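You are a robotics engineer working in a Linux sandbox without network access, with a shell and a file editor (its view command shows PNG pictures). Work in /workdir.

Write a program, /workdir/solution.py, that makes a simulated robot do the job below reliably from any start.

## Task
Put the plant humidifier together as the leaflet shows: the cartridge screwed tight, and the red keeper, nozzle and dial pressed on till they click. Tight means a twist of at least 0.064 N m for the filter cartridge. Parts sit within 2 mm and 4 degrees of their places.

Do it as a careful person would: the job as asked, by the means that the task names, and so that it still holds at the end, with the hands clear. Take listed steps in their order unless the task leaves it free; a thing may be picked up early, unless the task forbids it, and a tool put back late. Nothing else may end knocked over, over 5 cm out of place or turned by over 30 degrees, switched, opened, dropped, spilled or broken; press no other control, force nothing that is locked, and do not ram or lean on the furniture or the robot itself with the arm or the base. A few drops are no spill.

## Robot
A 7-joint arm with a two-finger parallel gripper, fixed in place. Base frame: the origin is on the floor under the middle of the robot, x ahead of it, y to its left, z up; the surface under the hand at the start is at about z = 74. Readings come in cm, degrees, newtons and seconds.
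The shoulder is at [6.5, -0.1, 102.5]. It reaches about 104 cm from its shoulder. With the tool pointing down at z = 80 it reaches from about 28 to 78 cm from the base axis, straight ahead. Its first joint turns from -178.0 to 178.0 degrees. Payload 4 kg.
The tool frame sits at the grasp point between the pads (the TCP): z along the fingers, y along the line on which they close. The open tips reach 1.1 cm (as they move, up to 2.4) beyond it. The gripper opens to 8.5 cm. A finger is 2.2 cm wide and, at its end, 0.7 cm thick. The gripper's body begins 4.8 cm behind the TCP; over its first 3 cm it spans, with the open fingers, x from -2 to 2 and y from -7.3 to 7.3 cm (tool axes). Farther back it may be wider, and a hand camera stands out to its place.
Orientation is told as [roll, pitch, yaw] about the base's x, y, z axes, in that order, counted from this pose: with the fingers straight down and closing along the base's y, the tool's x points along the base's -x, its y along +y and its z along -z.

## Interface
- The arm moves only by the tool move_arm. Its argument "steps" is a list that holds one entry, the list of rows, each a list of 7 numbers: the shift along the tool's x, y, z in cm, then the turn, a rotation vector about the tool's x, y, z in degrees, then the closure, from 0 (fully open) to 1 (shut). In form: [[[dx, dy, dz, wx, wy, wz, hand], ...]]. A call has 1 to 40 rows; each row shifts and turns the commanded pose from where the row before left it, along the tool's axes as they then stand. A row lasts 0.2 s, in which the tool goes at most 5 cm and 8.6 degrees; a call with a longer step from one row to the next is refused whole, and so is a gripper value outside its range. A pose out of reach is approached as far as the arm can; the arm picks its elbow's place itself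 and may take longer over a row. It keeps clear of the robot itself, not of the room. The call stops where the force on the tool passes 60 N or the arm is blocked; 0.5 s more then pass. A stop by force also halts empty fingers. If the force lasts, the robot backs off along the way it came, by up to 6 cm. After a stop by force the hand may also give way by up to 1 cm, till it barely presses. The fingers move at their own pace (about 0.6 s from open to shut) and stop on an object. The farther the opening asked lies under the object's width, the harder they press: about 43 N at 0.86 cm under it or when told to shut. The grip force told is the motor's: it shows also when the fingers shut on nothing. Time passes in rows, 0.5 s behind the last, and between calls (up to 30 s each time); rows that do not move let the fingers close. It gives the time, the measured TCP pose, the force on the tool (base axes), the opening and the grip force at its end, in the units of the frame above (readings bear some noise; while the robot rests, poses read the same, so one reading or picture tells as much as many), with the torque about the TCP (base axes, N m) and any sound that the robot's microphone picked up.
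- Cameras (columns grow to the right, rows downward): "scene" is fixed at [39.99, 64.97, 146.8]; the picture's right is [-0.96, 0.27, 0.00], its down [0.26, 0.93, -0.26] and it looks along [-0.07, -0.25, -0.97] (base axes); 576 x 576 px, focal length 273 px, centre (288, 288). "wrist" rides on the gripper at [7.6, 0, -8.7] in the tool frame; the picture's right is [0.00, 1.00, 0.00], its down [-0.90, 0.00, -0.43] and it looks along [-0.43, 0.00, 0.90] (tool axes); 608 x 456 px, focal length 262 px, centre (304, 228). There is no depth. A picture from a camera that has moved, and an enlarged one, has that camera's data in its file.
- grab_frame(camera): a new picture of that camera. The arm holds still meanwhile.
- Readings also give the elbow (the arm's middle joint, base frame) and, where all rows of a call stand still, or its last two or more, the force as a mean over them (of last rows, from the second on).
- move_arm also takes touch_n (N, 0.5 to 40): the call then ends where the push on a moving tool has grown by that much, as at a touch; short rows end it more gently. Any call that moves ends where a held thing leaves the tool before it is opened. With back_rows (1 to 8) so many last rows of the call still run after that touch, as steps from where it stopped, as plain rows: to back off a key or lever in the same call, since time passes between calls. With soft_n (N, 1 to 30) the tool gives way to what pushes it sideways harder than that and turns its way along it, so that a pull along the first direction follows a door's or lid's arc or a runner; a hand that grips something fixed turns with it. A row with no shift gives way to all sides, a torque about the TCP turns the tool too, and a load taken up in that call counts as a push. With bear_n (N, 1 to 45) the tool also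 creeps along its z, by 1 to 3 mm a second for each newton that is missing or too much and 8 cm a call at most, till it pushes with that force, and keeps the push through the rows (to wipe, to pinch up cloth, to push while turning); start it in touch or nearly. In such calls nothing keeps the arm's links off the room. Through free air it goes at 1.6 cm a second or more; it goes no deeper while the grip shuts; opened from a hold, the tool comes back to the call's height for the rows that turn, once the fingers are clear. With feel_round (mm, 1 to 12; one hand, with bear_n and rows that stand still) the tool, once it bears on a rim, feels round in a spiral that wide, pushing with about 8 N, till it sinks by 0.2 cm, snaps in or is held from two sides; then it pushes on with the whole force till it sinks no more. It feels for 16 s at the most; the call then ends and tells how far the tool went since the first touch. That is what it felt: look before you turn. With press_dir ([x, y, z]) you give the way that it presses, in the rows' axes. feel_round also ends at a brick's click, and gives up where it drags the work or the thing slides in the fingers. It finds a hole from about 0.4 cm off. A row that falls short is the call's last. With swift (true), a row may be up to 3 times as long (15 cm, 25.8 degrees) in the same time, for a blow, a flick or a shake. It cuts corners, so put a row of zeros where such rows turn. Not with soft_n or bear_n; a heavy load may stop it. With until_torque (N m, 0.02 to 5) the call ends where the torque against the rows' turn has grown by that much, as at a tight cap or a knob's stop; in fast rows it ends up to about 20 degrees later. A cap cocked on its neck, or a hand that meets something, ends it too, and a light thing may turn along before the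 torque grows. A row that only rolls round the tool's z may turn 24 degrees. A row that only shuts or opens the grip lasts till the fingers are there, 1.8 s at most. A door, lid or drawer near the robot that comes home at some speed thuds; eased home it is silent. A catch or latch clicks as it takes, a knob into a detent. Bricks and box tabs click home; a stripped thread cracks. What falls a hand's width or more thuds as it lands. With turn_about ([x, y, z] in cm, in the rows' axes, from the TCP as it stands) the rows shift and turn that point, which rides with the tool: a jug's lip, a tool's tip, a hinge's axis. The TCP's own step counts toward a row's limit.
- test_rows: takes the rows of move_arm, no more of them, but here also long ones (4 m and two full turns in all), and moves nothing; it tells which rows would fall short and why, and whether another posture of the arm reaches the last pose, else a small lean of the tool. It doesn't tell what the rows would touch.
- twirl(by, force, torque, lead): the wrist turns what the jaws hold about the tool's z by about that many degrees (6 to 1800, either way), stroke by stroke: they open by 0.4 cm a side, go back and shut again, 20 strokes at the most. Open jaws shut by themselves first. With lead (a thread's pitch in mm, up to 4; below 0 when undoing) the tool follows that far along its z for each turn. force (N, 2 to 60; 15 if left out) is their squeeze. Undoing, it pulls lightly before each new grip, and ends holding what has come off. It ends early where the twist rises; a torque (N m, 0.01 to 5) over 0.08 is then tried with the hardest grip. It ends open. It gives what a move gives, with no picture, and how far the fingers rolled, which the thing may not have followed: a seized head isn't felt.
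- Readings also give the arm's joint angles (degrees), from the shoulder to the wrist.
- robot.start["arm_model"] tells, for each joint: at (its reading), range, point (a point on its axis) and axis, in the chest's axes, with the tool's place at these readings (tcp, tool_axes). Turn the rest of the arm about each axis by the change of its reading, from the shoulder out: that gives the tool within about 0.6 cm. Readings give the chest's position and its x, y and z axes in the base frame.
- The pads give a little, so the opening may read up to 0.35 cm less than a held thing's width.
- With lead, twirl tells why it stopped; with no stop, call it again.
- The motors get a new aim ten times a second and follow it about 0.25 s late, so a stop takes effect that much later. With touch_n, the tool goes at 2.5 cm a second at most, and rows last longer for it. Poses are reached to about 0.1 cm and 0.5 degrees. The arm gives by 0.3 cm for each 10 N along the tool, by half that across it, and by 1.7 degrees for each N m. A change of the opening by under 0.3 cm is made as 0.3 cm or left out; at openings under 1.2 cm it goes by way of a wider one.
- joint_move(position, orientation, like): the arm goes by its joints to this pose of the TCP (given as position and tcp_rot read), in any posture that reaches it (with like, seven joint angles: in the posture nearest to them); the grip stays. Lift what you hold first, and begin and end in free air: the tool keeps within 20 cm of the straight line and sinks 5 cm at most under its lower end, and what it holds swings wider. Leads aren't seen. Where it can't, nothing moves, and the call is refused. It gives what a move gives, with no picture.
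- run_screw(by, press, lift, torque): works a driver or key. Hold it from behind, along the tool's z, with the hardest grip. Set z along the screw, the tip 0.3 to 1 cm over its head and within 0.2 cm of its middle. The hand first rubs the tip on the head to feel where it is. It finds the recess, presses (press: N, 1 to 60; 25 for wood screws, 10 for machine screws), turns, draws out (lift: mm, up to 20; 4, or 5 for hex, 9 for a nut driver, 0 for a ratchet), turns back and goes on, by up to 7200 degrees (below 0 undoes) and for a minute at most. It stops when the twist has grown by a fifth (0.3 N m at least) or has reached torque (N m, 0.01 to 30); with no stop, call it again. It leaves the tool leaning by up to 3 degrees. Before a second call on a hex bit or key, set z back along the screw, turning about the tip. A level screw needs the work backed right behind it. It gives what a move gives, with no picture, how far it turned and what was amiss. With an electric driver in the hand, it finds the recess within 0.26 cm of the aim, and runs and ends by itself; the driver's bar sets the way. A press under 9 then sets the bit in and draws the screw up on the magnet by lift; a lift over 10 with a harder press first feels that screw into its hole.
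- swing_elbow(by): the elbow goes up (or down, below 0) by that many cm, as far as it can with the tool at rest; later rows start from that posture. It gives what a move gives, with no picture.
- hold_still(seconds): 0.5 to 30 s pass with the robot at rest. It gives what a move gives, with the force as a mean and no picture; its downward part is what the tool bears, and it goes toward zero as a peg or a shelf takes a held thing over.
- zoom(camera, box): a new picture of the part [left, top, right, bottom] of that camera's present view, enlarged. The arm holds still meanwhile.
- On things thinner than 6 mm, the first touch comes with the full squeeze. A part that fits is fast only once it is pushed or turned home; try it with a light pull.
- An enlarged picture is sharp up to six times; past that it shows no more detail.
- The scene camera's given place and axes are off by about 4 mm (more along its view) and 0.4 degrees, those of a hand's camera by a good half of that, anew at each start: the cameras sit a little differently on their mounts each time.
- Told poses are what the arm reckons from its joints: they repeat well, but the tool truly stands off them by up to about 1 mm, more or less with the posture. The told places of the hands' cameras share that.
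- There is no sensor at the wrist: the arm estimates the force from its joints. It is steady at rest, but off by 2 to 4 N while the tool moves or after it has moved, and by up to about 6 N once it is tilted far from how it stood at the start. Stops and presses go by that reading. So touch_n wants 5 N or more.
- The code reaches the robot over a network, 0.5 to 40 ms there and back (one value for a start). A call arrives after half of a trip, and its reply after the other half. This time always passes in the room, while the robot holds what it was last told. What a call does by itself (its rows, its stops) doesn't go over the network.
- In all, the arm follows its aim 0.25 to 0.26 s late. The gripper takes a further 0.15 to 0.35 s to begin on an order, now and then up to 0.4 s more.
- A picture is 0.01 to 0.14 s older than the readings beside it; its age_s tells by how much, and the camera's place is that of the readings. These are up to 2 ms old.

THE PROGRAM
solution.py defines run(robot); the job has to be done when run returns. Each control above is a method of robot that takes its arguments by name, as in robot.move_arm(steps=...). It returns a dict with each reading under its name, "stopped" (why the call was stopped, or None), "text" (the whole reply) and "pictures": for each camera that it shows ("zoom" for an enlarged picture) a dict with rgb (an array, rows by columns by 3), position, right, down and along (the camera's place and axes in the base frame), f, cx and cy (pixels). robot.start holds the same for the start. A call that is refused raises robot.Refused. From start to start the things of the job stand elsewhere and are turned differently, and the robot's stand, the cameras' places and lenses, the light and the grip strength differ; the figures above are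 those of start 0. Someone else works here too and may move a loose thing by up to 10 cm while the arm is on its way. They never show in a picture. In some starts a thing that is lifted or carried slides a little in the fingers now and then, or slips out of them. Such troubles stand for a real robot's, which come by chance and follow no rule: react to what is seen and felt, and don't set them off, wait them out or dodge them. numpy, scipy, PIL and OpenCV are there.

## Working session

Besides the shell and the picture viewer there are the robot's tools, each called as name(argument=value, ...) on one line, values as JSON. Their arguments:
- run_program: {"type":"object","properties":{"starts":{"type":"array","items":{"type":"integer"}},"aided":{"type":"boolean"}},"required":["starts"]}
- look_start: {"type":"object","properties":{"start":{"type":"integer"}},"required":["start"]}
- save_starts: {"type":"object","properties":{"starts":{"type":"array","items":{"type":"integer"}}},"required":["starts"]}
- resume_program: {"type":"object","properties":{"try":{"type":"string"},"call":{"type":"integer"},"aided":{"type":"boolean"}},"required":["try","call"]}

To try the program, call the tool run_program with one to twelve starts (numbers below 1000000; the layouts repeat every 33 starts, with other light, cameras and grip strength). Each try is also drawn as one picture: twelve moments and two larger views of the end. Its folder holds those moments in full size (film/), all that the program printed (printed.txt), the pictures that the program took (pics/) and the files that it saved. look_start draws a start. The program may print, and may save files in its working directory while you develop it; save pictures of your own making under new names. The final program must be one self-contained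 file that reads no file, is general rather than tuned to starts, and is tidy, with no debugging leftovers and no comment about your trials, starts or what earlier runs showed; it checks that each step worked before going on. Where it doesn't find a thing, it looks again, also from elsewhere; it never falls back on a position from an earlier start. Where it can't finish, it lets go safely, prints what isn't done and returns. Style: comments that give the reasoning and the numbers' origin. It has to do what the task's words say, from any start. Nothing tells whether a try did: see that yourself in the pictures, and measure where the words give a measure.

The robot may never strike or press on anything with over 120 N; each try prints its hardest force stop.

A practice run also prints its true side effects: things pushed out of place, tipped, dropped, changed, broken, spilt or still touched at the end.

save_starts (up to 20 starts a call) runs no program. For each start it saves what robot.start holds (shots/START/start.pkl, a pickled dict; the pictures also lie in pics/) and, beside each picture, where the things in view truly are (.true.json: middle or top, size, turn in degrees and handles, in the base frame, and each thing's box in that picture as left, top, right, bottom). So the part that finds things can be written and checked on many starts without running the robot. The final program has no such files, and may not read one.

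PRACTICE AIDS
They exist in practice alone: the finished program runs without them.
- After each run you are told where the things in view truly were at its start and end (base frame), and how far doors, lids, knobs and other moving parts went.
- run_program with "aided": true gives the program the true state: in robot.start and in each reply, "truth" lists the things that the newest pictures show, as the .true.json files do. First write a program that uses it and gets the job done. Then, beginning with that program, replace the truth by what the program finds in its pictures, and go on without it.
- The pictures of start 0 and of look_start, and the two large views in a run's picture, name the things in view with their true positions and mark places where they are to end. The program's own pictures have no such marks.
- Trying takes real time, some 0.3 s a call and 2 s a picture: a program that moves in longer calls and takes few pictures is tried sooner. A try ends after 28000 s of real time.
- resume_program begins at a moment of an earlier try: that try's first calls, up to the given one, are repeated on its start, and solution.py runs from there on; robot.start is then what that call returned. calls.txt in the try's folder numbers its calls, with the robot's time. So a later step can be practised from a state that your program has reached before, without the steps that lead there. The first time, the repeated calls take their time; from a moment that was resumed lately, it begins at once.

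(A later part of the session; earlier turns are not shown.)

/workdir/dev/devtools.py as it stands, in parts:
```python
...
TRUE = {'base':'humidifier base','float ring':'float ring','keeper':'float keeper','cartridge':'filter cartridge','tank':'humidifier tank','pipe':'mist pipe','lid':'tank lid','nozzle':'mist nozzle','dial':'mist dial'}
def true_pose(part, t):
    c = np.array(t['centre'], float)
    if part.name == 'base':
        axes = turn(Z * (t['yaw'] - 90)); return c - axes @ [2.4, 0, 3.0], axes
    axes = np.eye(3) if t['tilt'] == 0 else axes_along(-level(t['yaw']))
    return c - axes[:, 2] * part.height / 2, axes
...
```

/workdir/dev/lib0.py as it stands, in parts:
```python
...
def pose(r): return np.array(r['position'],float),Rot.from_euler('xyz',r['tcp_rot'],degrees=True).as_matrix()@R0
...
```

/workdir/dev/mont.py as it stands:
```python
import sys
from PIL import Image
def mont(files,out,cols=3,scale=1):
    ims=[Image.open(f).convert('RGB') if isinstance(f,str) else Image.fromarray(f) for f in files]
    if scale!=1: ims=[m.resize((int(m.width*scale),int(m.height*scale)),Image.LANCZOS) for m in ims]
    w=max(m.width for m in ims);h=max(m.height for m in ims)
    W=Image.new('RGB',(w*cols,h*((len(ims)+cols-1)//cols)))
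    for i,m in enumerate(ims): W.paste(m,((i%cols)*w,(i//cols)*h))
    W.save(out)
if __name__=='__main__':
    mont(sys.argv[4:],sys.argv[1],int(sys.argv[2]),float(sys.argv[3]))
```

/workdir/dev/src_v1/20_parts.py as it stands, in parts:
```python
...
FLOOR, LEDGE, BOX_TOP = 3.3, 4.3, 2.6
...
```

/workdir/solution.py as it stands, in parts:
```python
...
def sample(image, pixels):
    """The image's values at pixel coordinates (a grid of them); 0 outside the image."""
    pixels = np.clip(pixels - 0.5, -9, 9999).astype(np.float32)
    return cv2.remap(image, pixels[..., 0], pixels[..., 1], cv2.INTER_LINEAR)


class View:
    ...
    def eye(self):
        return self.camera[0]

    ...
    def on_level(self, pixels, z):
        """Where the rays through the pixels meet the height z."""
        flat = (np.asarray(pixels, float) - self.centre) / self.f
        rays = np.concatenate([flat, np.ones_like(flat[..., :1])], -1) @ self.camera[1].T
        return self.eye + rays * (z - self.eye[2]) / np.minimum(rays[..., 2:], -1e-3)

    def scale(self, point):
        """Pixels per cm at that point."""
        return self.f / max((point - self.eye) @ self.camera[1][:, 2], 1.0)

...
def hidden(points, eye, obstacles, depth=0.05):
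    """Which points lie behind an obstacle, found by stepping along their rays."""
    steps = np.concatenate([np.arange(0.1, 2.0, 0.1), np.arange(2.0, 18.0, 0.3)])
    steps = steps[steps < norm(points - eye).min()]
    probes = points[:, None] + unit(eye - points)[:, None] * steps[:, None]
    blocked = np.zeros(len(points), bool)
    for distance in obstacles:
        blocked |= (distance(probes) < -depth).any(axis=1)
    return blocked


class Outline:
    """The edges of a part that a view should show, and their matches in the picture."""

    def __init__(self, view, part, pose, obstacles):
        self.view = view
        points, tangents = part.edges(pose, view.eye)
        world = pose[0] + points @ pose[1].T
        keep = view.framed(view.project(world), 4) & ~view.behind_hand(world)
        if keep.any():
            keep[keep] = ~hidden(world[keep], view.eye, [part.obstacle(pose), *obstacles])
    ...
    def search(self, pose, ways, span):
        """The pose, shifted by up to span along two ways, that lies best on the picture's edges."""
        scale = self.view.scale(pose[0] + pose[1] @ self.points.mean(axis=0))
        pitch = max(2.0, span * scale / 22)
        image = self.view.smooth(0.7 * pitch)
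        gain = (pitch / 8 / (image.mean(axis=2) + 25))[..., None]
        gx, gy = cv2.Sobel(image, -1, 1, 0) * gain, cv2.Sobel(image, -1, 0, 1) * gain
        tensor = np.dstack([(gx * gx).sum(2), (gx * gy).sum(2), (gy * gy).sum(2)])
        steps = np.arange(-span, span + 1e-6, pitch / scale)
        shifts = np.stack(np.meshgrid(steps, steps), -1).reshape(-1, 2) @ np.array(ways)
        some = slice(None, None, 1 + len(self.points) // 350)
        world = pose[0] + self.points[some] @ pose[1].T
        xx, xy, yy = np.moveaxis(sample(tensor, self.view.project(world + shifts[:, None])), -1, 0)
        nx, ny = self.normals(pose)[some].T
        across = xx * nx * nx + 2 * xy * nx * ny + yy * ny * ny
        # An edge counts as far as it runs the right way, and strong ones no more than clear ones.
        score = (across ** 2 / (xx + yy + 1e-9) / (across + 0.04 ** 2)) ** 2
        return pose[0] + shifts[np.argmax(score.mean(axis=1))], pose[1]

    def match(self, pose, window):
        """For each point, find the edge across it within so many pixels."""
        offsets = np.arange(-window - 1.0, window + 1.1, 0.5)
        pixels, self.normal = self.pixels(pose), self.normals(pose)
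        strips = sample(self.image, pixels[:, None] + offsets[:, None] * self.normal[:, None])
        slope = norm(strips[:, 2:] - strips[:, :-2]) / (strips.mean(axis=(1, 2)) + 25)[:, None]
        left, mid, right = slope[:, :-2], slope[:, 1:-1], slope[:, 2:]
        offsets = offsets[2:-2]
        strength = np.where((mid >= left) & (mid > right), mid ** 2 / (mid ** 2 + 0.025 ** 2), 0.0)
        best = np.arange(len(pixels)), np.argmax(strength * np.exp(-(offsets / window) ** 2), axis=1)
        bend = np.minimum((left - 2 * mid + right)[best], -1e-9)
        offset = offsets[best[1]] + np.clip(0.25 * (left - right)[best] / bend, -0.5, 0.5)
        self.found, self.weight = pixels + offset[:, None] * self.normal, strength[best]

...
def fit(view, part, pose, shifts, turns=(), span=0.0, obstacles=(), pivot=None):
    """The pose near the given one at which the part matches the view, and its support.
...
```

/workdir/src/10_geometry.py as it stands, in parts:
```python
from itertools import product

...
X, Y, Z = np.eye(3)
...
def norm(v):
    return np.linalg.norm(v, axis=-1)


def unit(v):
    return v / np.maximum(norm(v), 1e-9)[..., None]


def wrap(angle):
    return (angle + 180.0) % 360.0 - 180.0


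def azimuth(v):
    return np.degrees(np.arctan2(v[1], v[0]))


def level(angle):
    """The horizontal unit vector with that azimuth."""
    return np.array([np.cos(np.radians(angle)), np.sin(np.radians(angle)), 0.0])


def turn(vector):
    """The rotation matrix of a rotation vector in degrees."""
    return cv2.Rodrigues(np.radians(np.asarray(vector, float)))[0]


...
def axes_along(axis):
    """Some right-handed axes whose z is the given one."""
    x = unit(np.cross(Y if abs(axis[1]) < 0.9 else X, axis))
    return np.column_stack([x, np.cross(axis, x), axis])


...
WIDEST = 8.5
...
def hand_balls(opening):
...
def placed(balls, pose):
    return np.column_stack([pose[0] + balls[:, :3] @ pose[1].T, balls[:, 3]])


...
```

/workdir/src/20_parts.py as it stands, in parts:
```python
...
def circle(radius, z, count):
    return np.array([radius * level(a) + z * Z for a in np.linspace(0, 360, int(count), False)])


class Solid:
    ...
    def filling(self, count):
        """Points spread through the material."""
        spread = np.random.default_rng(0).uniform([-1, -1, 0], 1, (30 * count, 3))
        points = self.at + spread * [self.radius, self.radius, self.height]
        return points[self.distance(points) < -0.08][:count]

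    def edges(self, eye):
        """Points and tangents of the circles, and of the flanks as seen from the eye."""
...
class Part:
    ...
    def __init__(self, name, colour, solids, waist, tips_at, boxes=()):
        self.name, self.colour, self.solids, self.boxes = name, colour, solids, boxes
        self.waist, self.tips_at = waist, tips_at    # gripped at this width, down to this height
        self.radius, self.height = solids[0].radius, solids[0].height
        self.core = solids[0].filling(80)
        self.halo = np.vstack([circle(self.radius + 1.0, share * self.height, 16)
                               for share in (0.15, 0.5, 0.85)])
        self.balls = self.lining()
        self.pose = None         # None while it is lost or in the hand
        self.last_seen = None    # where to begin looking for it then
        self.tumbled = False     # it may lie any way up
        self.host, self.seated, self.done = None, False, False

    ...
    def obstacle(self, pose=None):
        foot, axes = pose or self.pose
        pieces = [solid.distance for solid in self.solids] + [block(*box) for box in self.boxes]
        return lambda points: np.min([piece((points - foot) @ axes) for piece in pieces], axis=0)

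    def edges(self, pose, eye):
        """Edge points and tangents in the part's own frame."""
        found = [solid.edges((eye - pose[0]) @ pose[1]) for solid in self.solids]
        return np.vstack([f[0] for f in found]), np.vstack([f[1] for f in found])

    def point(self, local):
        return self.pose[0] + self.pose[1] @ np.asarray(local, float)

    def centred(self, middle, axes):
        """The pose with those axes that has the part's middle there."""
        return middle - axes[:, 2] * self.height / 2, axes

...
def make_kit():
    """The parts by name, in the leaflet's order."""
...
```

```bash
cd /workdir && cat > src/30_vision.py <<'E'


# --------------------------------------------------------------------------
# Pictures, and fitting a part's edges to them
# --------------------------------------------------------------------------

def sample(image, pixels):
    """The image's values at pixel coordinates (a grid of them); 0 outside the image."""
    pixels = np.clip(pixels - 0.5, -9, 9999).astype(np.float32)
    return cv2.remap(image, pixels[..., 0], pixels[..., 1], cv2.INTER_LINEAR)


def hidden(points, eye, obstacles, depth=0.05):
    """Which points lie behind an obstacle, found by stepping along their rays."""
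    steps = np.concatenate([np.arange(0.1, 2.0, 0.1), np.arange(2.0, 18.0, 0.3)])
    steps = steps[steps < norm(points - eye).min()]
    probes = points[:, None] + unit(eye - points)[:, None] * steps[:, None]
    blocked = np.zeros(len(points), bool)
    for distance in obstacles:
        blocked |= (distance(probes) < -depth).any(axis=1)
    return blocked


class View:
    """A camera's pose and lens, with its picture and the hand's balls as they stood then."""

    def __init__(self, picture, camera, hand=None):
        self.rgb, self.f = picture.get("rgb"), picture["f"]
        self.centre = np.array([picture["cx"], picture["cy"]])
        self.camera, self.eye, self.hand = camera, camera[0], hand

    def project(self, points):
        local = (points - self.eye) @ self.camera[1]
        return self.centre + self.f * local[..., :2] / np.maximum(local[..., 2:], 1e-3)

    def rays(self, pixels):
        flat = (np.asarray(pixels, float) - self.centre) / self.f
        return np.concatenate([flat, np.ones_like(flat[..., :1])], -1) @ self.camera[1].T

    def on_level(self, pixels, z):
        """Where the rays through the pixels meet the height z."""
        rays = self.rays(pixels)
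        return self.eye + rays * (z - self.eye[2]) / np.minimum(rays[..., 2:], -1e-3)

    def scale(self, point):
        """Pixels per cm at that point."""
        return self.f / max((point - self.eye) @ self.camera[1][:, 2], 1.0)

    def framed(self, points, margin=4):
        pixels, size = self.project(points), np.array(self.rgb.shape[1::-1])
        return np.all((pixels > margin) & (pixels < size - margin), axis=-1)

    def behind_hand(self, points):
        rays, centres, radii = unit(points - self.eye), self.hand[:, :3] - self.eye, self.hand[:, 3]
        along = rays @ centres.T
        hit = (norm(centres) ** 2 - along ** 2 < radii ** 2) & (along > 0)
        hit &= (along < norm(points - self.eye)[:, None]) & (norm(centres) > radii + 0.5)
        return hit.any(axis=1)

    def shows(self, points, obstacles):
        """Which of the points are in plain sight."""
        seen = self.framed(points) & ~self.behind_hand(points)
        if seen.any():
            seen[seen] = ~hidden(points[seen], self.eye, obstacles)
        return seen

    def smooth(self, blur):
        return cv2.GaussianBlur(self.rgb.astype(np.float32), (0, 0), blur)

    @cached_property
    def tones(self):
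        """Each pixel's log red/green, log blue/green and log brightness.

        Light and colour cast only add a constant to these.
        """
        red, green, blue = np.moveaxis(np.log(self.smooth(1.0) + 8), -1, 0)
        return np.dstack([red - green, blue - green, (red + green + blue) / 3])

    @cached_property
    def past_hand(self):
        """The pixels that the hand leaves free."""
        height, width = self.rgb.shape[:2]
        grid = np.stack(np.meshgrid(np.arange(2, width, 4), np.arange(2, height, 4)), -1)
        covered = self.behind_hand(self.eye + 50 * self.rays(grid.reshape(-1, 2)))
        covered = cv2.dilate(covered.reshape(grid.shape[:2]).astype(np.uint8), np.ones((3, 3)))
        return cv2.resize(covered, (width, height), interpolation=cv2.INTER_NEAREST) == 0


class Outline:
    """The edges of a part that a view should show, and their matches in the picture."""

    def __init__(self, view, part, pose, obstacles):
        self.view = view
        points, tangents = part.edges(pose, view.eye)
        seen = view.shows(pose[0] + points @ pose[1].T, [part.obstacle(pose), *obstacles])
        self.points, self.tangents = points[seen], tangents[seen]
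        self.image = view.smooth(1.0)

    def pixels(self, pose):
        return self.view.project(pose[0] + self.points @ pose[1].T)

    def normals(self, pose):
        ahead = self.view.project(pose[0] + (self.points + 0.01 * self.tangents) @ pose[1].T)
        return unit(ahead - self.pixels(pose))[:, ::-1] * [1, -1]

    def search(self, pose, ways, span):
        """The pose, shifted by up to span along two ways, that lies best on the picture's edges."""
        scale = self.view.scale(pose[0] + pose[1] @ self.points.mean(axis=0))
        pitch = max(2.0, span * scale / 22)
        image = self.view.smooth(0.7 * pitch)
        gain = (pitch / 8 / (image.mean(axis=2) + 25))[..., None]
        gx, gy = cv2.Sobel(image, -1, 1, 0) * gain, cv2.Sobel(image, -1, 0, 1) * gain
        tensor = np.dstack([(gx * gx).sum(2), (gx * gy).sum(2), (gy * gy).sum(2)])
        steps = np.arange(-span, span + 1e-6, pitch / scale)
        shifts = np.stack(np.meshgrid(steps, steps), -1).reshape(-1, 2) @ ways
        some = slice(None, None, 1 + len(self.points) // 250)
        world = pose[0] + self.points[some] @ pose[1].T
        xx, xy, yy = np.moveaxis(sample(tensor, self.view.project(world + shifts[:, None])), -1, 0)
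        nx, ny = self.normals(pose)[some].T
        across = xx * nx * nx + 2 * xy * nx * ny + yy * ny * ny
        # An edge counts as far as it runs the right way, and strong ones no more than clear ones.
        score = (across ** 2 / (xx + yy + 1e-9) / (across + 0.04 ** 2)) ** 2
        return pose[0] + shifts[np.argmax(score.mean(axis=1))], pose[1]

    def match(self, pose, window):
        """For each point, find the edge across it within so many pixels."""
        offsets = np.arange(-window - 1.0, window + 1.1, 0.5)
        pixels, self.normal = self.pixels(pose), self.normals(pose)
        strips = sample(self.image, pixels[:, None] + offsets[:, None] * self.normal[:, None])
        slope = norm(strips[:, 2:] - strips[:, :-2]) / (strips.mean(axis=(1, 2)) + 25)[:, None]
        left, mid, right = slope[:, :-2], slope[:, 1:-1], slope[:, 2:]
        offsets = offsets[2:-2]
        strength = np.where((mid >= left) & (mid > right), mid ** 2 / (mid ** 2 + 0.025 ** 2), 0.0)
        nearest = np.argmax(strength * np.exp(-(offsets / window) ** 2), axis=1)
        best = np.arange(len(pixels)), nearest
        bend = np.minimum((left - 2 * mid + right)[best], -1e-9)
        offset = offsets[nearest] + np.clip(0.25 * (left - right)[best] / bend, -0.5, 0.5)
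        self.found, self.weight = pixels + offset[:, None] * self.normal, strength[best]

    def misses(self, pose):
        return np.sum((self.pixels(pose) - self.found) * self.normal, axis=1)

    def refine(self, pose, ways, pivot):
        """The pose, moved in the given ways (shift and turn), that lies on the picture's edges."""
        def moved(amounts):
            shift, spin = np.split(amounts @ ways, 2)
            return pivot + shift + turn(spin) @ (pose[0] - pivot), turn(spin) @ pose[1]

        amounts, prior = np.zeros(len(ways)), np.eye(len(ways))
        for window in (7.0, 7.0, 6.0, 5.0, 4.0, 3.0, 3.0, 2.5):
            self.match(moved(amounts), window)
            miss = self.misses(moved(amounts))
            slope = np.column_stack([self.misses(moved(amounts + 0.01 * way)) - miss
                                     for way in prior]) / 0.01
            # Neighbouring points err together, so some ten of them count as one reading.
            weight = 0.1 * self.weight / (1 + (2.5 * miss / window) ** 2) ** 2
            amounts -= np.linalg.solve(slope.T @ (weight[:, None] * slope) + prior,
                                       slope.T @ (weight * miss) + amounts)
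        return moved(amounts)

    def hits(self, pose):
        """For each point, how clear an edge lies within 1.5 pixels of it, from 0 to 1."""
        self.match(pose, 3.0)
        return self.weight * (np.abs(self.misses(pose)) < 1.5)


class Fit:
    """The pose near a guess at which a part's edges match a view.

    shifts and turns are the ways in which it may move, each as long as the move to be
    expected. The first two shifts are searched over the span before refining. support
    is the share of its edges that the picture shows; evidence weighs different guesses.
    """

    def __init__(self, view, part, guess, shifts, turns=(), span=0.0, obstacles=()):
        self.pose, self.support, self.evidence = guess, 0.0, -np.inf
        outline = Outline(view, part, guess, obstacles)
        if span and len(outline.points) >= 20:
            self.pose = outline.search(guess, unit(np.array(shifts[:2])), span)
            outline = Outline(view, part, self.pose, obstacles)
        if len(outline.points) < 20:
            return
        ways = np.array([[*s, 0, 0, 0] for s in shifts] + [[0, 0, 0, *t] for t in turns], float)
        pivot = self.pose[0] + self.pose[1] @ outline.points.mean(axis=0)
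        self.pose = outline.refine(self.pose, ways, pivot)
        hits = outline.hits(self.pose)
        self.support = float(hits.mean())
        self.evidence = float(np.sum(hits - 0.3))    # about 0.3 of a wrong outline hits by chance


def likeliest(fits):
    return max(fits, key=lambda fit: fit.evidence)
E
cat > src/40_finding.py <<'E'


# --------------------------------------------------------------------------
# Finding things by their colours
# --------------------------------------------------------------------------

# The middle and spread of each colour's tones, less the table's, as the parts show them.
COLOURS = {"white": ((-0.06, 0.12, 0.15), (0.08, 0.075, 0.6)),
           "grey": ((-0.08, 0.16, -0.55), (0.12, 0.11, 0.4)),
           "black": ((-0.06, 0.14, -1.3), (0.22, 0.22, 0.75)),
           "yellow": ((0.07, -0.95, -0.3), (0.2, 0.55, 1.1)),
           "red": ((0.85, 0.03, -0.55), (0.5, 0.25, 1.1)),
           "teal": ((-0.95, 0.16, -0.5), (0.47, 0.2, 1.0)),
           "blue": ((-0.48, 0.35, -0.5), (0.27, 0.19, 1.1)),
           "orange": ((0.47, -0.55, -0.3), (0.24, 0.32, 1.0)),
           "table": ((0.0, 0.0, -0.1), (0.06, 0.075, 0.7))}


def table_tone(view, known):
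    """The table's tones in a wide view, or the known ones if it shows too little of it."""
    tones = view.tones[view.past_hand]
    if known is None:
        # The table is the warmest pale colour to fill 4 % of the view: wood is above 0.4.
        warmth = tones[:, 0] - tones[:, 1]
        pale = (np.abs(tones[:, 0] + 0.6 * tones[:, 1]) < 0.08) & (tones[:, 2] > 4.2)
        bands = [pale & (np.abs(warmth - w) < 0.02) for w in np.arange(0.36, 0.04, -0.02)]
        known = next((np.median(tones[b], axis=0) for b in bands if b.mean() > 0.04), None)
    for _ in range(3 if known is not None else 0):
        near = norm((tones - known) / [0.05, 0.05, 0.5]) < 1
        if near.mean() > 0.04:
            known = np.median(tones[near], axis=0)
    return known


def coloured(view, colour, tone):
    """An image that is 1 where the view shows the colour."""
    middle, spread = COLOURS[colour]
    return ((norm((view.tones - tone - middle) / spread) < 1) & view.past_hand).astype(np.float32)


def filled(view, part, pose, tone, obstacles):
    """The share of a part's body that shows in its colour, or None if most is out of sight."""
    points = pose[0] + part.core @ pose[1].T
    seen = view.shows(points, obstacles)
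    if seen.mean() < 0.3:
        return None
    return float(sample(coloured(view, part.colour, tone), view.project(points[seen][None])).mean())


def attitudes(part, step):
    """The ways a part may rest: its axes, and its middle's height over the surface."""
    ways = [(np.eye(3), part.height / 2)]
    if part.tumbled and part.radius < WIDEST / 2:
        ways.append((turn(180 * X), part.height / 2))
        ways += [(axes_along(level(a)), part.radius) for a in range(0, 360, step)]
    return ways


def sightings(view, part, tone, surface):
    """Likely poses of a part on a surface, best first: its colour inside, and not round it."""
    mask = coloured(view, part.colour, tone)
    stride = max(1, int(min(part.radius, 2.0) * view.scale(view.on_level(view.centre, surface)) / 4))
    pixels = np.argwhere(mask[::stride, ::stride])[:32000, ::-1] * stride + 0.5
    if not len(pixels):
        return []
    found = []
    for axes, height in attitudes(part, 15 if part.height > 5 else 45):
        feet = part.centred(view.on_level(pixels, surface + height), axes)[0]
        feet = np.vstack([feet, feet + (part.core[0] * [1, 1, 0]) @ axes.T])[:32000]
        inside, around = (sample(mask, view.project(feet[:, None] + points @ axes.T)).mean(axis=1)
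                          for points in (part.core, part.halo))
        score = np.where(inside > 0.6, inside - around, 0.0)
        found += [(score[i], feet[i], axes) for i in np.flatnonzero(score > 0.3)]
    poses = []
    for _, foot, axes in sorted(found, key=lambda entry: -entry[0]):
        middle = foot + axes[:, 2] * part.height / 2
        if all(norm(middle - other) > part.radius + part.height / 2 for other, _ in poses):
            poses.append((middle, axes))
    return [part.centred(*pose) for pose in poses]


def box_heading(view, foot, tone):
    """The base's axes, from the white control box that stands out of its bowl."""
    top = np.array([[x, y, BOX_TOP] for x in (7.0, 8.5, 10.0) for y in (-1.8, -0.9, 0.9, 1.8)])
    beside = np.array([[x, y, 1.5] for x, y in ((8, 3.4), (10, 3.4), (8, -3.4), (10, -3.4),
                                                (12, 1.2), (12, -1.2))])
    mask = coloured(view, "white", tone)
    options = np.array([turn(Z * a) for a in range(0, 360, 2)])
    on, off = (sample(mask, view.project(foot + points @ options.transpose(0, 2, 1))).mean(axis=1)
               for points in (top, beside))
    return options[np.argmax(ndimage.gaussian_filter1d(on - 0.6 * off, 3, mode="wrap"))]


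class Ground:
    """A map of the table: where it is bare, and what else stands on it."""

    CELL, REACH = 0.5, 120.0

    def __init__(self, views, parts, top):
        self.top = top
        steps = np.arange(-self.REACH, self.REACH, self.CELL)
        cells = np.stack([*np.meshgrid(steps, steps), np.full((len(steps),) * 2, top)], -1)
        bare, pale, dark = np.zeros((3, len(steps), len(steps)), bool)
        for view, tone in views:
            free = view.past_hand.astype(np.uint8)
            for part in parts:    # with 1.5 to spare for their shadows and the light they throw
                balls = placed(part.balls, part.pose)[:, :3]
                hull = cv2.convexHull(view.project(balls).astype(np.int32))
                cv2.fillConvexPoly(free, hull, 0)
                cv2.polylines(free, [hull], True, 0, int(4.0 * view.scale(part.middle)))
            pixels = view.project(cells)
            seen = sample(free.astype(np.float32), pixels) > 0.99
            table = sample(coloured(view, "table", tone), pixels) > 0.5
            red, blue, light = np.moveaxis(sample(view.tones, pixels) - tone, -1, 0)
            other = seen & ~table & (red - blue < 0.1)    # floor and wood are warmer than the table
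            bare |= seen & table
            pale |= other & (light > -0.35)
            dark |= other
        patches, _ = ndimage.label(ndimage.binary_opening(bare, iterations=2))
        largest = patches == 1 + np.argmax(np.bincount(patches.ravel(), minlength=2)[1:])
        table = np.zeros(bare.shape, np.uint8)
        if largest.any():
            cv2.fillConvexPoly(table, cv2.convexHull(np.argwhere(largest)[:, ::-1]), 1)
        # Dark things beyond the table's edge are on the floor; pale ones may be a leaflet.
        taken = ndimage.binary_opening(~bare & (pale | dark & (table > 0)), iterations=1)
        taken = ndimage.binary_fill_holes(taken)
        self.to_clutter = self.CELL * (ndimage.distance_transform_edt(~taken)
                                       - ndimage.distance_transform_edt(taken))
        self.to_border = self.CELL * ndimage.distance_transform_edt((table > 0) & ~taken)

    def lookup(self, field, points):
        cell = np.clip(np.rint((points[..., :2] + self.REACH) / self.CELL), 0, len(field) - 1)
        return field[cell[..., 1].astype(int), cell[..., 0].astype(int)]

    def room(self, points):
        """How far the bare table reaches round the points."""
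        return self.lookup(self.to_border, points)

    def distance(self, points):
        """The clutter as an obstacle.

        Pictures give no heights, so each patch is taken for the worst there is: a 5 cm
        wall, and behind it a leaflet that leans back by 33 degrees and is 27 cm high.
        """
        aside, height = self.lookup(self.to_clutter, points), points[..., 2] - self.top
        lean = np.radians(33)
        return np.maximum.reduce([aside, (height - 5) * np.sin(lean) + aside * np.cos(lean),
                                  height - 27])
E
sed -i 's/^from itertools import product/from functools import cached_property\nfrom itertools import product/' src/10_geometry.py
cat > dev/off.py <<'E'
# offline helper: loads the source files into a namespace
import glob, pickle, sys, os, time
src=''.join(open(f).read() for f in sorted(glob.glob('/workdir/src/*.py')))+open('/workdir/dev/devtools.py').read()
exec(compile(src,'src','exec'))
sys.path.insert(0,'/workdir/dev')
from mont import mont
def load(f):
    d=pickle.load(open(f,'rb'))['view']; v=View.__new__(View); v.__dict__.update(d); v.eye=v.camera[0]
    if isinstance(v.hand,tuple): v.hand=placed(hand_balls(d['opening']),v.hand)
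    return v
def overlay(view,part,pose,obstacles=(),k=1.0,img=None,col=(255,0,255)):
    im=cv2.resize(view.rgb,None,fx=k,fy=k,interpolation=cv2.INTER_CUBIC) if img is None else img
    o=Outline(view,part,pose,obstacles)
    for p in o.pixels(pose):
        cv2.circle(im,(int(round((p[0]*k-.5)*16)),int(round((p[1]*k-.5)*16))),14,col,-1,cv2.LINE_AA,4)
    return im
E
cat > dev/t_det.py <<'E'
exec(open('/workdir/dev/off.py').read())
maps=[]
for d in sorted(glob.glob('runs/014_start*'))+glob.glob('runs/006_start*'):
    if not os.path.exists(d+'/truth.pkl'): continue
    kit=make_kit(); T=pickle.load(open(d+'/truth.pkl','rb'))
    for n,p in kit.items(): p.pose=true_pose(p,T[TRUE[n]])
    fs=sorted(glob.glob(d+'/k*survey.pkl')); tone=None; views=[]; out={n:'' for n in kit}; t0=time.time(); yaw=[]
    for i in (2,1,3,0,4):
        v=load(fs[i]); tone=table_tone(v,tone); views.append((v,tone))
        if i==2: first=tone
        for n,p in kit.items():
            S=sightings(v,p,tone,74); e=[norm((s[0]+s[1][:,2]*p.height/2-p.middle)[:2]) for s in S]
            vis=v.shows(placed(p.balls,p.pose)[:,:3],[q.obstacle() for q in kit.values() if q is not p]).mean()
            k=[j for j,x in enumerate(e) if x<1.0]
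            out[n]+=(str(k[0]) if k else '-' if vis<.9 else 'X')+'/%d '%len(S)
            if n=='base' and k: yaw.append(wrap(azimuth(box_heading(v,S[k[0]][0],tone)[:,0])-azimuth(p.pose[1][:,0])))
    print(d[5:],first,'%.1fs'%(time.time()-t0),np.array(yaw).round(),' | '.join(n[:3]+' '+o for n,o in out.items()))
    g=Ground(views[:3],kit.values(),74)
    im=np.dstack([(g.to_clutter<0)*255,np.clip(g.to_border*25,0,255),g.to_border*0]).astype(np.uint8)
    for p in kit.values(): cv2.circle(im,tuple(((p.middle[:2]+120)*2).astype(int)),int(p.radius*2),(0,0,255),1)
    maps.append(im[210:470,200:480][::-1])
mont(maps,'v/a.png',5,1.2)
E
python3 dev/t_det.py
```

```text
014_start1 [ 0.04 -0.08  4.83] 2.8s [-2.  2.] bas 1/9 0/12 X/3 X/13 -/1  | flo -/0 0/1 -/0 -/0 -/0  | kee -/0 0/1 -/0 0/1 -/0  | car 0/1 0/1 0/1 -/0 -/0  | tan 0/1 0/1 -/0 X/1 -/0  | pip 0/1 0/1 X/2 -/1 -/0  | lid 0/12 0/16 -/5 -/23 -/2  | noz 0/12 0/25 0/13 1/19 -/10  | dia 0/1 -/0 -/0 -/0 -/4 
014_start11 [ 0.1  -0.13  4.89] 2.3s [2.] bas X/11 X/11 1/8 -/4 -/3  | flo 0/1 -/0 0/1 -/0 -/0  | kee 0/1 0/1 0/1 -/0 0/1  | car 0/1 0/1 -/0 -/0 -/0  | tan 0/1 0/1 -/0 X/1 -/0  | pip 0/2 -/1 0/1 -/2 -/1  | lid 0/13 0/17 0/11 -/7 0/4  | noz 0/19 1/18 0/9 -/16 -/5  | dia 0/1 -/0 -/0 -/3 -/0 
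014_start2 [ 0.11 -0.17  4.9 ] 2.3s [] bas X/10 X/13 X/8 X/7 -/0  | flo 0/1 -/0 -/0 -/0 -/0  | kee 0/1 -/0 0/1 -/0 X/0  | car 0/1 0/1 -/0 -/0 -/0  | tan 0/1 0/1 -/0 X/1 -/0  | pip 0/1 0/2 0/1 -/1 -/0  | lid 0/14 -/18 -/9 -/13 -/1  | noz 0/9 0/17 -/7 0/15 -/2  | dia -/0 0/1 -/0 0/2 -/2 
014_start5 [ 0.1  -0.13  4.99] 2.5s [-6. -4.] bas X/9 1/13 -/2 3/13 -/0  | flo 0/1 -/0 0/1 -/0 0/1  | kee -/0 0/1 -/0 -/0 -/0  | car 0/1 0/1 -/0 -/0 -/0  | tan 0/1 0/1 -/0 X/1 -/0  | pip 0/1 0/1 0/2 -/1 -/0  | lid 0/10 0/16 0/3 -/21 -/0  | noz 0/9 9/25 -/8 -/19 -/8  | dia 0/1 0/1 -/1 0/1 -/8 
014_start6 [ 0.1  -0.14  5.05] 2.5s [11. -1. 23. -3.] bas 1/12 1/13 1/5 1/10 -/1  | flo 0/1 0/1 -/0 -/0 -/0  | kee 0/1 -/0 -/0 -/0 -/0  | car 0/1 0/1 -/0 0/1 -/0  | tan X/1 0/1 -/0 0/1 -/0  | pip 0/1 0/1 0/1 -/1 -/0  | lid 0/14 0/17 0/6 2/21 -/2  | noz 0/6 -/18 -/7 -/16 -/3  | dia 0/1 0/1 -/0 -/1 -/6 
014_start7 [ 0.06 -0.1   4.99] 2.7s [ 2. 86.] bas 0/11 -/15 1/6 -/8 -/1  | flo 0/1 0/1 -/0 -/0 -/0  | kee 0/1 0/1 0/1 -/0 0/1  | car 0/1 0/1 0/1 0/1 -/0  | tan 0/1 0/1 -/0 0/1 -/0  | pip 0/1 -/1 0/1 -/1 -/2  | lid 0/15 0/23 0/10 -/16 0/2  | noz 0/21 -/20 -/9 -/19 X/8  | dia 0/1 -/0 0/1 -/2 -/1 
014_start8 [ 0.08 -0.12  4.66] 2.3s [ 0. 16.] bas 1/10 X/15 X/6 1/8 -/1  | flo 0/1 0/1 -/0 -/0 -/0  | kee 0/1 -/0 0/1 -/0 -/0  | car -/0 -/0 -/0 0/1 -/0  | tan X/1 0/1 -/0 0/1 -/0  | pip 0/1 -/0 0/2 -/2 -/2  | lid 0/15 0/21 0/10 -/18 0/1  | noz -/9 0/16 -/8 -/16 -/4  | dia 0/1 0/1 -/0 -/3 -/7 
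014_start9 [ 0.03 -0.12  5.  ] 2.4s [-4.  6.] bas 1/10 2/14 X/7 -/8 -/1  | flo -/0 0/1 -/0 -/0 -/0  | kee 0/1 0/1 -/0 0/1 -/0  | car 0/1 0/1 0/1 -/1 -/0  | tan 0/1 0/1 -/0 0/1 -/0  | pip 0/1 -/1 0/1 -/2 0/1  | lid 0/15 0/19 0/12 -/13 0/1  | noz 0/17 -/13 0/7 -/14 -/1  | dia -/0 -/0 0/1 -/2 -/1 
006_start1 [ 0.04 -0.08  4.92] 2.7s [-2.  4.] bas 1/7 X/3 0/8 -/1 X/12  | flo -/0 -/0 0/1 -/0 0/1  | kee -/0 -/0 0/1 -/0 0/1  | car 0/1 -/0 0/1 -/0 0/1  | tan 0/1 -/0 0/1 -/0 0/1  | pip X/2 X/3 0/1 -/2 -/1  | lid 0/10 0/5 0/13 X/1 0/18  | noz 0/14 0/15 0/29 -/13 1/20  | dia 0/1 -/0 -/0 -/7 0/1 
006_start4 [ 0.06 -0.1   5.03] 2.4s [-1.  3.] bas 3/6 X/4 -/3 1/5 -/2  | flo 0/1 0/1 0/1 -/0 -/0  | kee 0/1 0/1 -/0 0/1 -/0  | car 0/1 0/1 0/1 0/1 -/0  | tan X/1 0/1 X/1 0/1 -/0  | pip -/2 0/3 -/2 -/3 -/2  | lid -/15 0/7 -/8 0/7 -/6  | noz 1/17 0/20 -/15 0/8 -/12  | dia 0/1 0/1 -/3 0/1 -/15 
```

```bash
cd /workdir && cp v/a.png v/b.png && cat > dev/t_s.py <<'E'
exec(open('/workdir/dev/off.py').read())
ims=[]
for s,i in ((2,2),(11,2),(8,1)):
    fs=sorted(glob.glob(f'runs/014_start{s}/k*survey.pkl')); v=load(fs[i]); tone=table_tone(v,None)
    m=np.dstack([coloured(v,c,tone) for c in ('white','table','blue')])*255
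    ims.append(m.astype(np.uint8))
mont(ims,'v/a.png',3,1)
A=Image.open('v/a.png'); B=Image.open('v/b.png'); W=Image.new('RGB',(max(A.width,B.width),A.height+B.height)); W.paste(A,(0,0)); W.paste(B,(0,A.height)); W.save('v/a.png')
E
python3 dev/t_s.py
```

```text
(no output)
```

View /workdir/v/a.png

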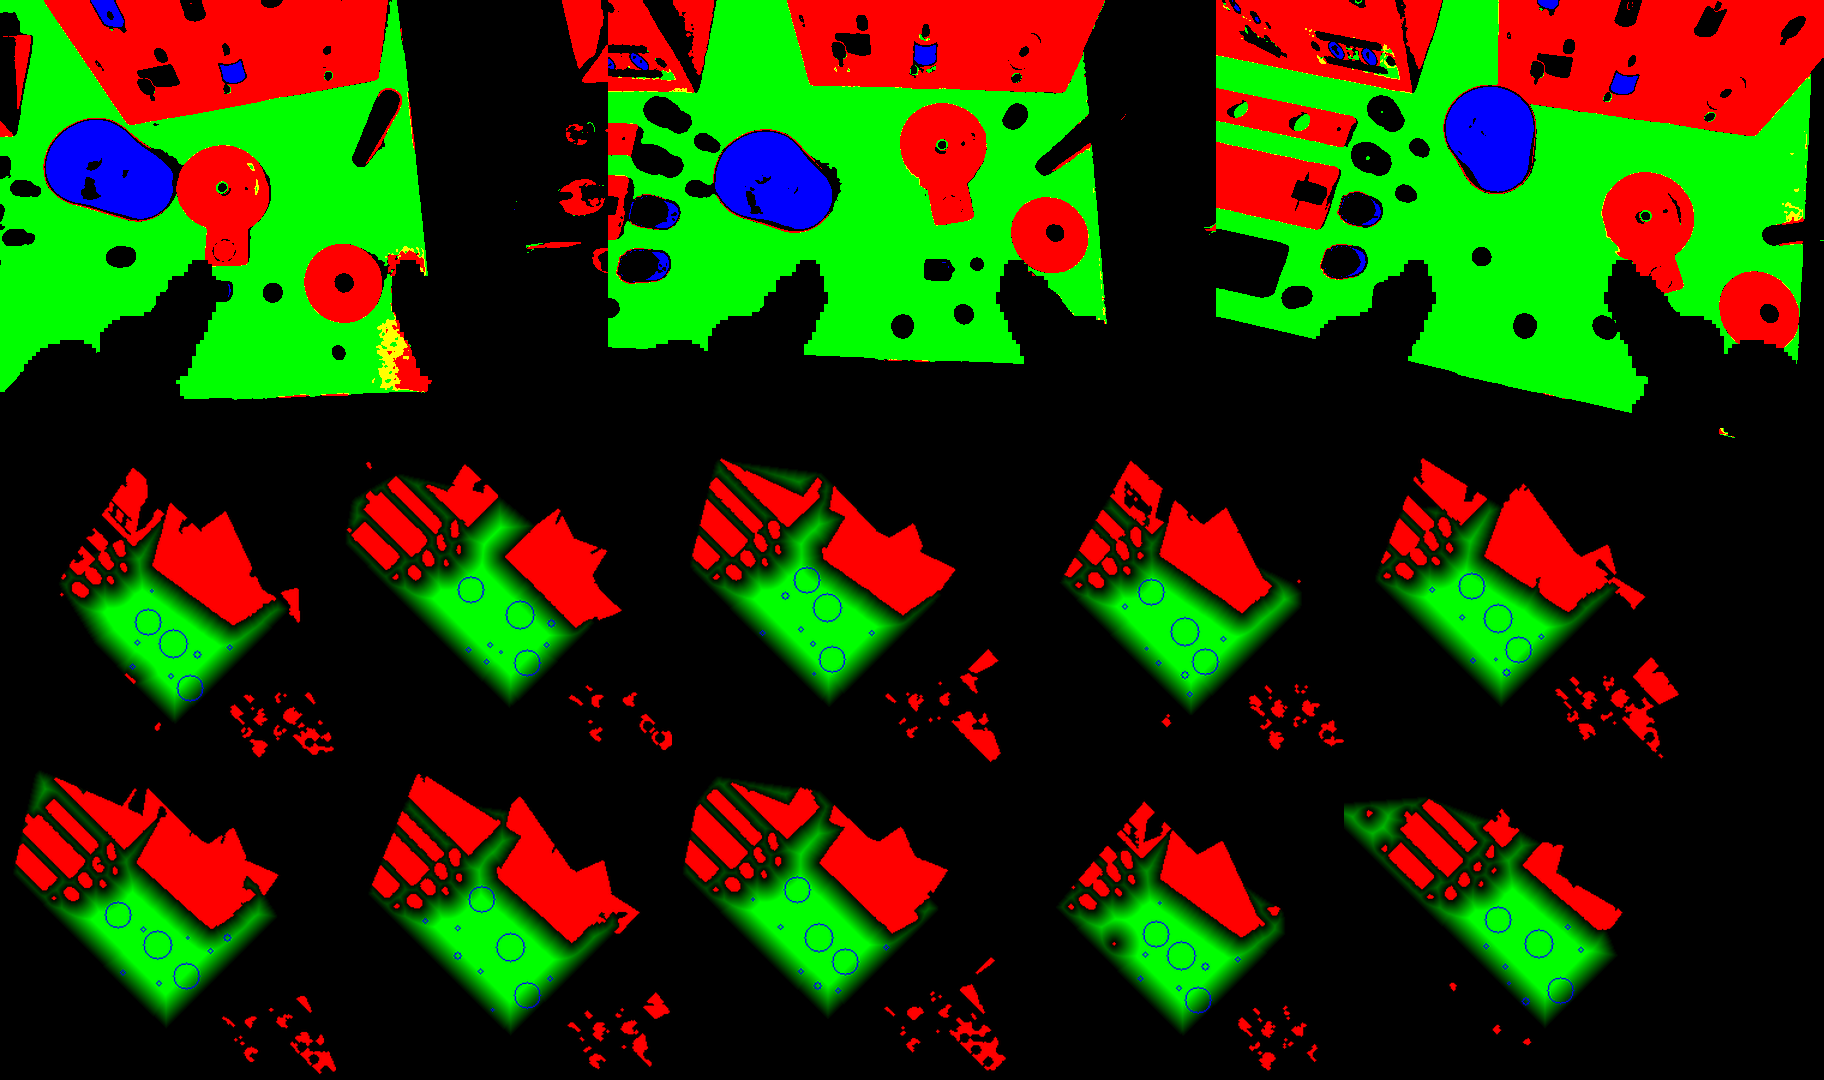

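```bash
cd /workdir && python3 - <<'E'
p='/workdir/src/20_parts.py'; s=open(p).read()
s=s.replace('''        """Points spread through the material."""
        spread = np.random.default_rng(0).uniform([-1, -1, 0], 1, (30 * count, 3))
        points = self.at + spread * [self.radius, self.radius, self.height]
        return points[self.distance(points) < -0.08][:count]
''','''        """Points in the material, from its outer half."""
        spread = np.random.default_rng(0).uniform([-1, -1, 0], 1, (100 * count, 3))
        points = spread * [self.radius, self.radius, self.height]
        points = points[self.distance(self.at + points) < -0.12]
        radii = norm(points[:, :2])
        return self.at + points[radii > max(np.median(radii), radii.max() - 0.6)][:count]
''')
open(p,'w').write(s)
p='/workdir/src/40_finding.py'; s=open(p).read()
s=s.replace('''    stride = max(1, int(min(part.radius, 2.0) * view.scale(view.on_level(view.centre, surface)) / 4))
    pixels = np.argwhere(mask[::stride, ::stride])[:32000, ::-1] * stride + 0.5
''','''    stride = max(1, int(min(part.radius, 2.0) * view.f / (view.eye[2] - surface) / 4))
    seeds = ndimage.maximum_filter(mask[::stride, ::stride], 5)    # its middle may be a hole
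    pixels = np.argwhere(seeds)[:32000, ::-1] * stride + 0.5       # as many as remap takes
''').replace('''        feet = np.vstack([feet, feet + (part.core[0] * [1, 1, 0]) @ axes.T])[:32000]
''','')
open(p,'w').write(s)
p='/workdir/dev/t_det.py'; s=open(p).read()
s=s.replace("out[n]+=(str(k[0]) if k else '-' if vis<.9 else 'X')+'/%d '%len(S)","out[n]+=(str(k[0]) if k else '-' if vis<.9 else 'X(%.1f)'%min(e+[99]))+' '").replace("x<1.0","x<.8")
open(p,'w').write(s)
E
python3 dev/t_det.py; python3 -c "
exec(open('/workdir/dev/off.py').read())
print({n:len(p.core) for n,p in make_kit().items()})"
```

```text
014_start1 [ 0.04 -0.08  4.83] 2.2s [ -4.   2. -10.   4.] bas 0 0 0 0 -  | flo - 0 - - -  | kee - 0 - 0 -  | car 0 0 0 - -  | tan 0 0 - 0 -  | pip X(0.9) X(1.6) X(2.2) - -  | lid 0 0 0 - 0  | noz 0 0 X(1.0) 3 -  | dia 0 - - - - 
014_start11 [ 0.1  -0.13  4.89] 2.1s [2.] bas X(1.0) X(1.5) 0 - -  | flo 0 - 0 - -  | kee 0 0 0 - X(0.8)  | car 0 0 - - -  | tan 0 0 - X(1.6) -  | pip 0 - 0 - -  | lid 0 0 0 - 0  | noz 0 1 0 - -  | dia 0 - - - - 
014_start2 [ 0.11 -0.17  4.9 ] 2.1s [-1.] bas 0 X(1.2) X(2.2) X(1.7) -  | flo 0 - - - -  | kee 0 - 0 - X(99.0)  | car - 0 - - -  | tan 0 0 - X(1.2) -  | pip 0 - X(1.0) - -  | lid 0 - - - -  | noz 0 0 - 0 -  | dia - 0 - 0 - 
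014_start5 [ 0.1  -0.13  4.99] 2.2s [ 2. -2.] bas 0 X(1.0) - 0 -  | flo 0 - 0 - 0  | kee - 0 - - -  | car 0 0 - - -  | tan 0 0 - X(1.1) -  | pip 0 X(2.0) 0 - -  | lid 0 0 0 - -  | noz 0 - - - -  | dia 0 0 - 0 - 
014_start6 [ 0.1  -0.14  5.05] 2.2s [11. -5.] bas 0 X(0.9) - 0 -  | flo 0 0 - - -  | kee 0 - - - -  | car 0 0 - 0 -  | tan 0 0 - 0 -  | pip X(1.0) 0 0 - -  | lid 0 0 0 - -  | noz 0 - - - -  | dia 0 0 - - - 
014_start7 [ 0.06 -0.1   4.99] 2.3s [2.] bas 0 - - - -  | flo 0 0 - - -  | kee 0 0 0 - 0  | car 0 0 0 - -  | tan 0 0 - 0 -  | pip X(1.3) - 0 - -  | lid 0 0 0 - 0  | noz 0 1 - - X(1.1)  | dia 0 - 0 - - 
014_start8 [ 0.08 -0.12  4.66] 2.2s [ 0.  4. 16.] bas 0 X(1.3) 0 0 -  | flo 0 0 - - -  | kee 0 - 0 - -  | car - - - 0 -  | tan 0 X(0.8) - X(1.4) -  | pip 0 - 0 - -  | lid 0 0 0 - 0  | noz - 0 - - -  | dia 0 0 - - - 
014_start9 [ 0.03 -0.12  5.  ] 2.2s [0. 6. 6.] bas 0 0 X(0.9) 1 -  | flo - 0 - - -  | kee 0 0 - 0 -  | car 0 0 0 - -  | tan 0 0 - X(0.9) -  | pip 0 - 0 - -  | lid 0 0 0 - 0  | noz 0 - 0 - -  | dia - - 0 - - 
006_start1 [ 0.04 -0.08  4.92] 2.4s [  0. -10.   2.   2.] bas 0 0 0 - 0  | flo - - 0 - 0  | kee - - 0 - 0  | car 0 - 0 - 0  | tan 0 - 0 - 0  | pip 0 X(2.3) X(1.5) - -  | lid 0 0 0 X(1.2) -  | noz 0 0 0 - 2  | dia 0 - - - 0 
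006_start4 [ 0.06 -0.1   5.03] 2.0s [1.] bas X(1.0) X(1.2) - 0 -  | flo 0 0 0 - -  | kee 0 0 - 0 -  | car 0 0 0 0 -  | tan X(0.9) 0 X(1.5) 0 -  | pip - - - - -  | lid - 0 - 0 -  | noz 1 0 - 0 -  | dia 0 0 - 0 - 
{'base': 80, 'float ring': 80, 'keeper': 80, 'cartridge': 80, 'tank': 80, 'pipe': 80, 'lid': 80, 'nozzle': 80, 'dial': 80}
```

```bash
cd /workdir && python3 - <<'E'
p='/workdir/src/40_finding.py'; s=open(p).read()
a=s.index('def sightings'); b=s.index('def box_heading')
s=s[:a]+'''def sightings(view, part, tone, surface):
    """Likely poses of a part on a surface, best first: its colour inside, and not round it."""
    mask = coloured(view, part.colour, tone)

    def likeness(feet, axes, halo):
        inside, around = (sample(mask, view.project(feet[:, None] + points @ axes.T)).mean(axis=1)
                          for points in (part.core, halo))
        return np.where(inside > 0.55, inside - around, 0.0)

    stride = max(1, int(min(part.radius, 2.0) * view.f / (view.eye[2] - surface) / 4))
    seeds = ndimage.maximum_filter(mask[::stride, ::stride], 5)    # its middle may be a hole
    pixels = np.argwhere(seeds)[:32000, ::-1] * stride + 0.5       # as many as remap takes
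    rough = []
    for axes, height in attitudes(part, 15 if part.height > 5 else 45) if len(pixels) else []:
        middles = view.on_level(pixels, surface + height)
        score = likeness(part.centred(middles, axes)[0], axes, part.halo)
        rough += [(score[i], middles[i], axes) for i in np.flatnonzero(score > 0.25)]
    places = []
    for _, middle, axes in sorted(rough, key=lambda entry: -entry[0]):
        if all(norm(middle - other) > max(part.radius, part.height / 2) for other, _ in places):
            places.append((middle, axes))

    # Seen at a slant the part covers some of its halo; without that it is placed more sharply.
    steps = np.linspace(-1, 1, 21) * (0.5 + 0.15 * max(part.height, 2 * part.radius))
    shifts = np.array([[x, y, 0.0] for x in steps for y in steps])
    found = []
    for place in places[:12]:
        pose = part.centred(*place)
        rim = cv2.convexHull(view.project(placed(part.balls, pose)[:, :3]).astype(np.float32))
        beyond = [-cv2.pointPolygonTest(rim, tuple(pixel), True) / view.scale(place[0])
                  for pixel in view.project(pose[0] + part.halo @ pose[1].T)]
        score = likeness(pose[0] + shifts, pose[1], part.halo[beyond >= np.percentile(beyond, 60)])
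        found.append((score.max(), pose[0] + shifts[score >= score.max() - 0.02].mean(axis=0),
                      pose[1]))
    return [entry[1:] for entry in sorted(found, key=lambda entry: -entry[0]) if entry[0] > 0.55]


'''+s[b:]
open(p,'w').write(s)
p='/workdir/src/20_parts.py'; s=open(p).read()
s=s.replace('''circle(self.radius + 1.0, share * self.height, 16)
                               for share in (0.15, 0.5, 0.85)])''','''circle(self.radius + 0.7, share * self.height, 20)
                               for share in (0.0, 0.3, 0.7, 1.0)])''')
open(p,'w').write(s)
p='/workdir/dev/t_det.py'; s=open(p).read()
s=s.replace("min(e+[99]))+' '","min(e+[99]))+('/%d '%len(S) if len(S)>1 else ' ')")
open(p,'w').write(s)
E
python3 dev/t_det.py
```

```text
014_start1 [ 0.04 -0.08  4.83] 3.1s [-2.  2.  4.] bas 0/2 0/2 X(1.1) 2/5 -  | flo - 0 - - -  | kee - 0 - 0 -  | car 0 0/2 0/2 - -  | tan 0 0 - X(1.1) -  | pip 0 0/3 0/2 - -  | lid 0/2 0/4 0/3 -/6 0/2  | noz 0/7 0/12 X(0.8)/6 6/11 -/4  | dia 0 - - - -/10 
014_start11 [ 0.1  -0.13  4.89] 2.9s [0. 4.] bas 0/3 X(1.3)/4 0 - -  | flo 0 - 0 - -  | kee 0 0/3 0 - 0/3  | car 0 0/2 - - -  | tan 0 X(0.9) - X(0.9) -  | pip X(1.2)/3 - 0 - -  | lid 0/3 0/7 0/2 -/2 0/3  | noz 0/12 1/12 0/9 -/10 -/4  | dia 0 - - -/5 - 
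014_start2 [ 0.11 -0.17  4.9 ] 2.7s [ 1. -1.  9.] bas 0 0/4 0 X(1.1)/6 -  | flo 0 - - - -  | kee 0 - 0 - X(99.0)  | car - 0/2 - - -  | tan 0 0 - X(0.9) -  | pip 0 0/2 0/2 - -  | lid 0 -/7 -/2 -/4 -  | noz 0/7 1/12 -/3 1/11 -  | dia - 0 - 0 - 
014_start5 [ 0.1  -0.13  4.99] 2.9s [ 6.  6. -4.] bas 0 X(0.8)/2 0 0/4 -  | flo 0 - 0 - 0  | kee - 0 - - -  | car 0/2 0 - - -  | tan 0 0 - X(1.1) -  | pip 0 X(1.2)/2 0/2 - -  | lid 0/3 0/3 0 -/7 -  | noz 0/7 -/12 - -/10 -  | dia 0/2 0 - 0 -/7 
014_start6 [ 0.1  -0.14  5.05] 2.8s [13. -3. -3.] bas 0/2 0/3 -/2 0/3 -  | flo 0 0 - - -  | kee 0 - - - -  | car 0/5 0/2 - 0 -  | tan 0 0 - 0 -  | pip 0 0/2 X(1.1) - -  | lid 0/6 0/3 0/3 -/4 -  | noz 0/4 -/12 -/3 -/12 -/3  | dia 0 0 - - - 
014_start7 [ 0.06 -0.1   4.99] 3.2s [96.] bas X(0.9) -/5 0 -/2 -  | flo 0 0 - - -  | kee 0 0/3 0/2 - 0/3  | car 0/2 0/2 0/2 - -  | tan 0 0 - X(1.2) -  | pip 0/2 - 0/2 - -  | lid 0/3 0/10 0/2 -/3 0  | noz 0/10 1/12 -/7 -/12 2/5  | dia 0 - 0 -/3 - 
014_start8 [ 0.08 -0.12  4.66] 2.8s [ 0.  4. 12.] bas 0 X(1.1)/6 0 1/3 -  | flo 0/2 0 - - -  | kee 0 - 0 - -  | car - - - 0/2 -  | tan 0 0 - X(1.0) -  | pip X(1.1) - 0/2 - -/2  | lid 0/2 0/6 0/2 -/5 0  | noz -/7 0/12 -/5 -/12 -/2  | dia 0 0 - -/5 -/6 
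014_start9 [ 0.03 -0.12  5.  ] 3.0s [-2.  4.  6.] bas 0/2 2/5 X(1.2) 1/2 -  | flo - 0 - - -  | kee 0/3 0 - 0 -  | car 0 0/2 0 0 -  | tan 0 0 - 0 -  | pip 0/2 - 0/4 - -  | lid 0/2 0/6 0/3 -/5 0  | noz 0/11 -/12 0/6 -/11 -/2  | dia - - 0 -/4 - 
006_start1 [ 0.04 -0.08  4.92] 3.0s [-2. -8.  0.  2.] bas 0 0 0/2 - 0/3  | flo - - 0 - 0  | kee - - 0 - 0  | car 0/2 - 0/2 - 0  | tan 0 - 0 - X(1.3)  | pip 0/2 0/3 0/3 - -  | lid 0/3 0/4 0/5 X(0.8) 4/5  | noz 0/6 0/4 0/12 -/4 6/10  | dia 0 - - -/10 0/2 
006_start4 [ 0.06 -0.1   5.03] 2.9s [1. 3.] bas X(1.1)/5 0/2 -/2 0/2 -  | flo 0 0 0 - -  | kee 0 0 - 0 -  | car 0 0/2 0/2 0/3 -  | tan X(1.2) 0 X(1.1) 0 -  | pip -/2 0/3 -/2 -/3 -  | lid -/6 0 - 0/2 -  | noz 1/12 0/12 -/10 0/3 -/8  | dia 0/3 0/2 -/4 0/3 -/7 
```

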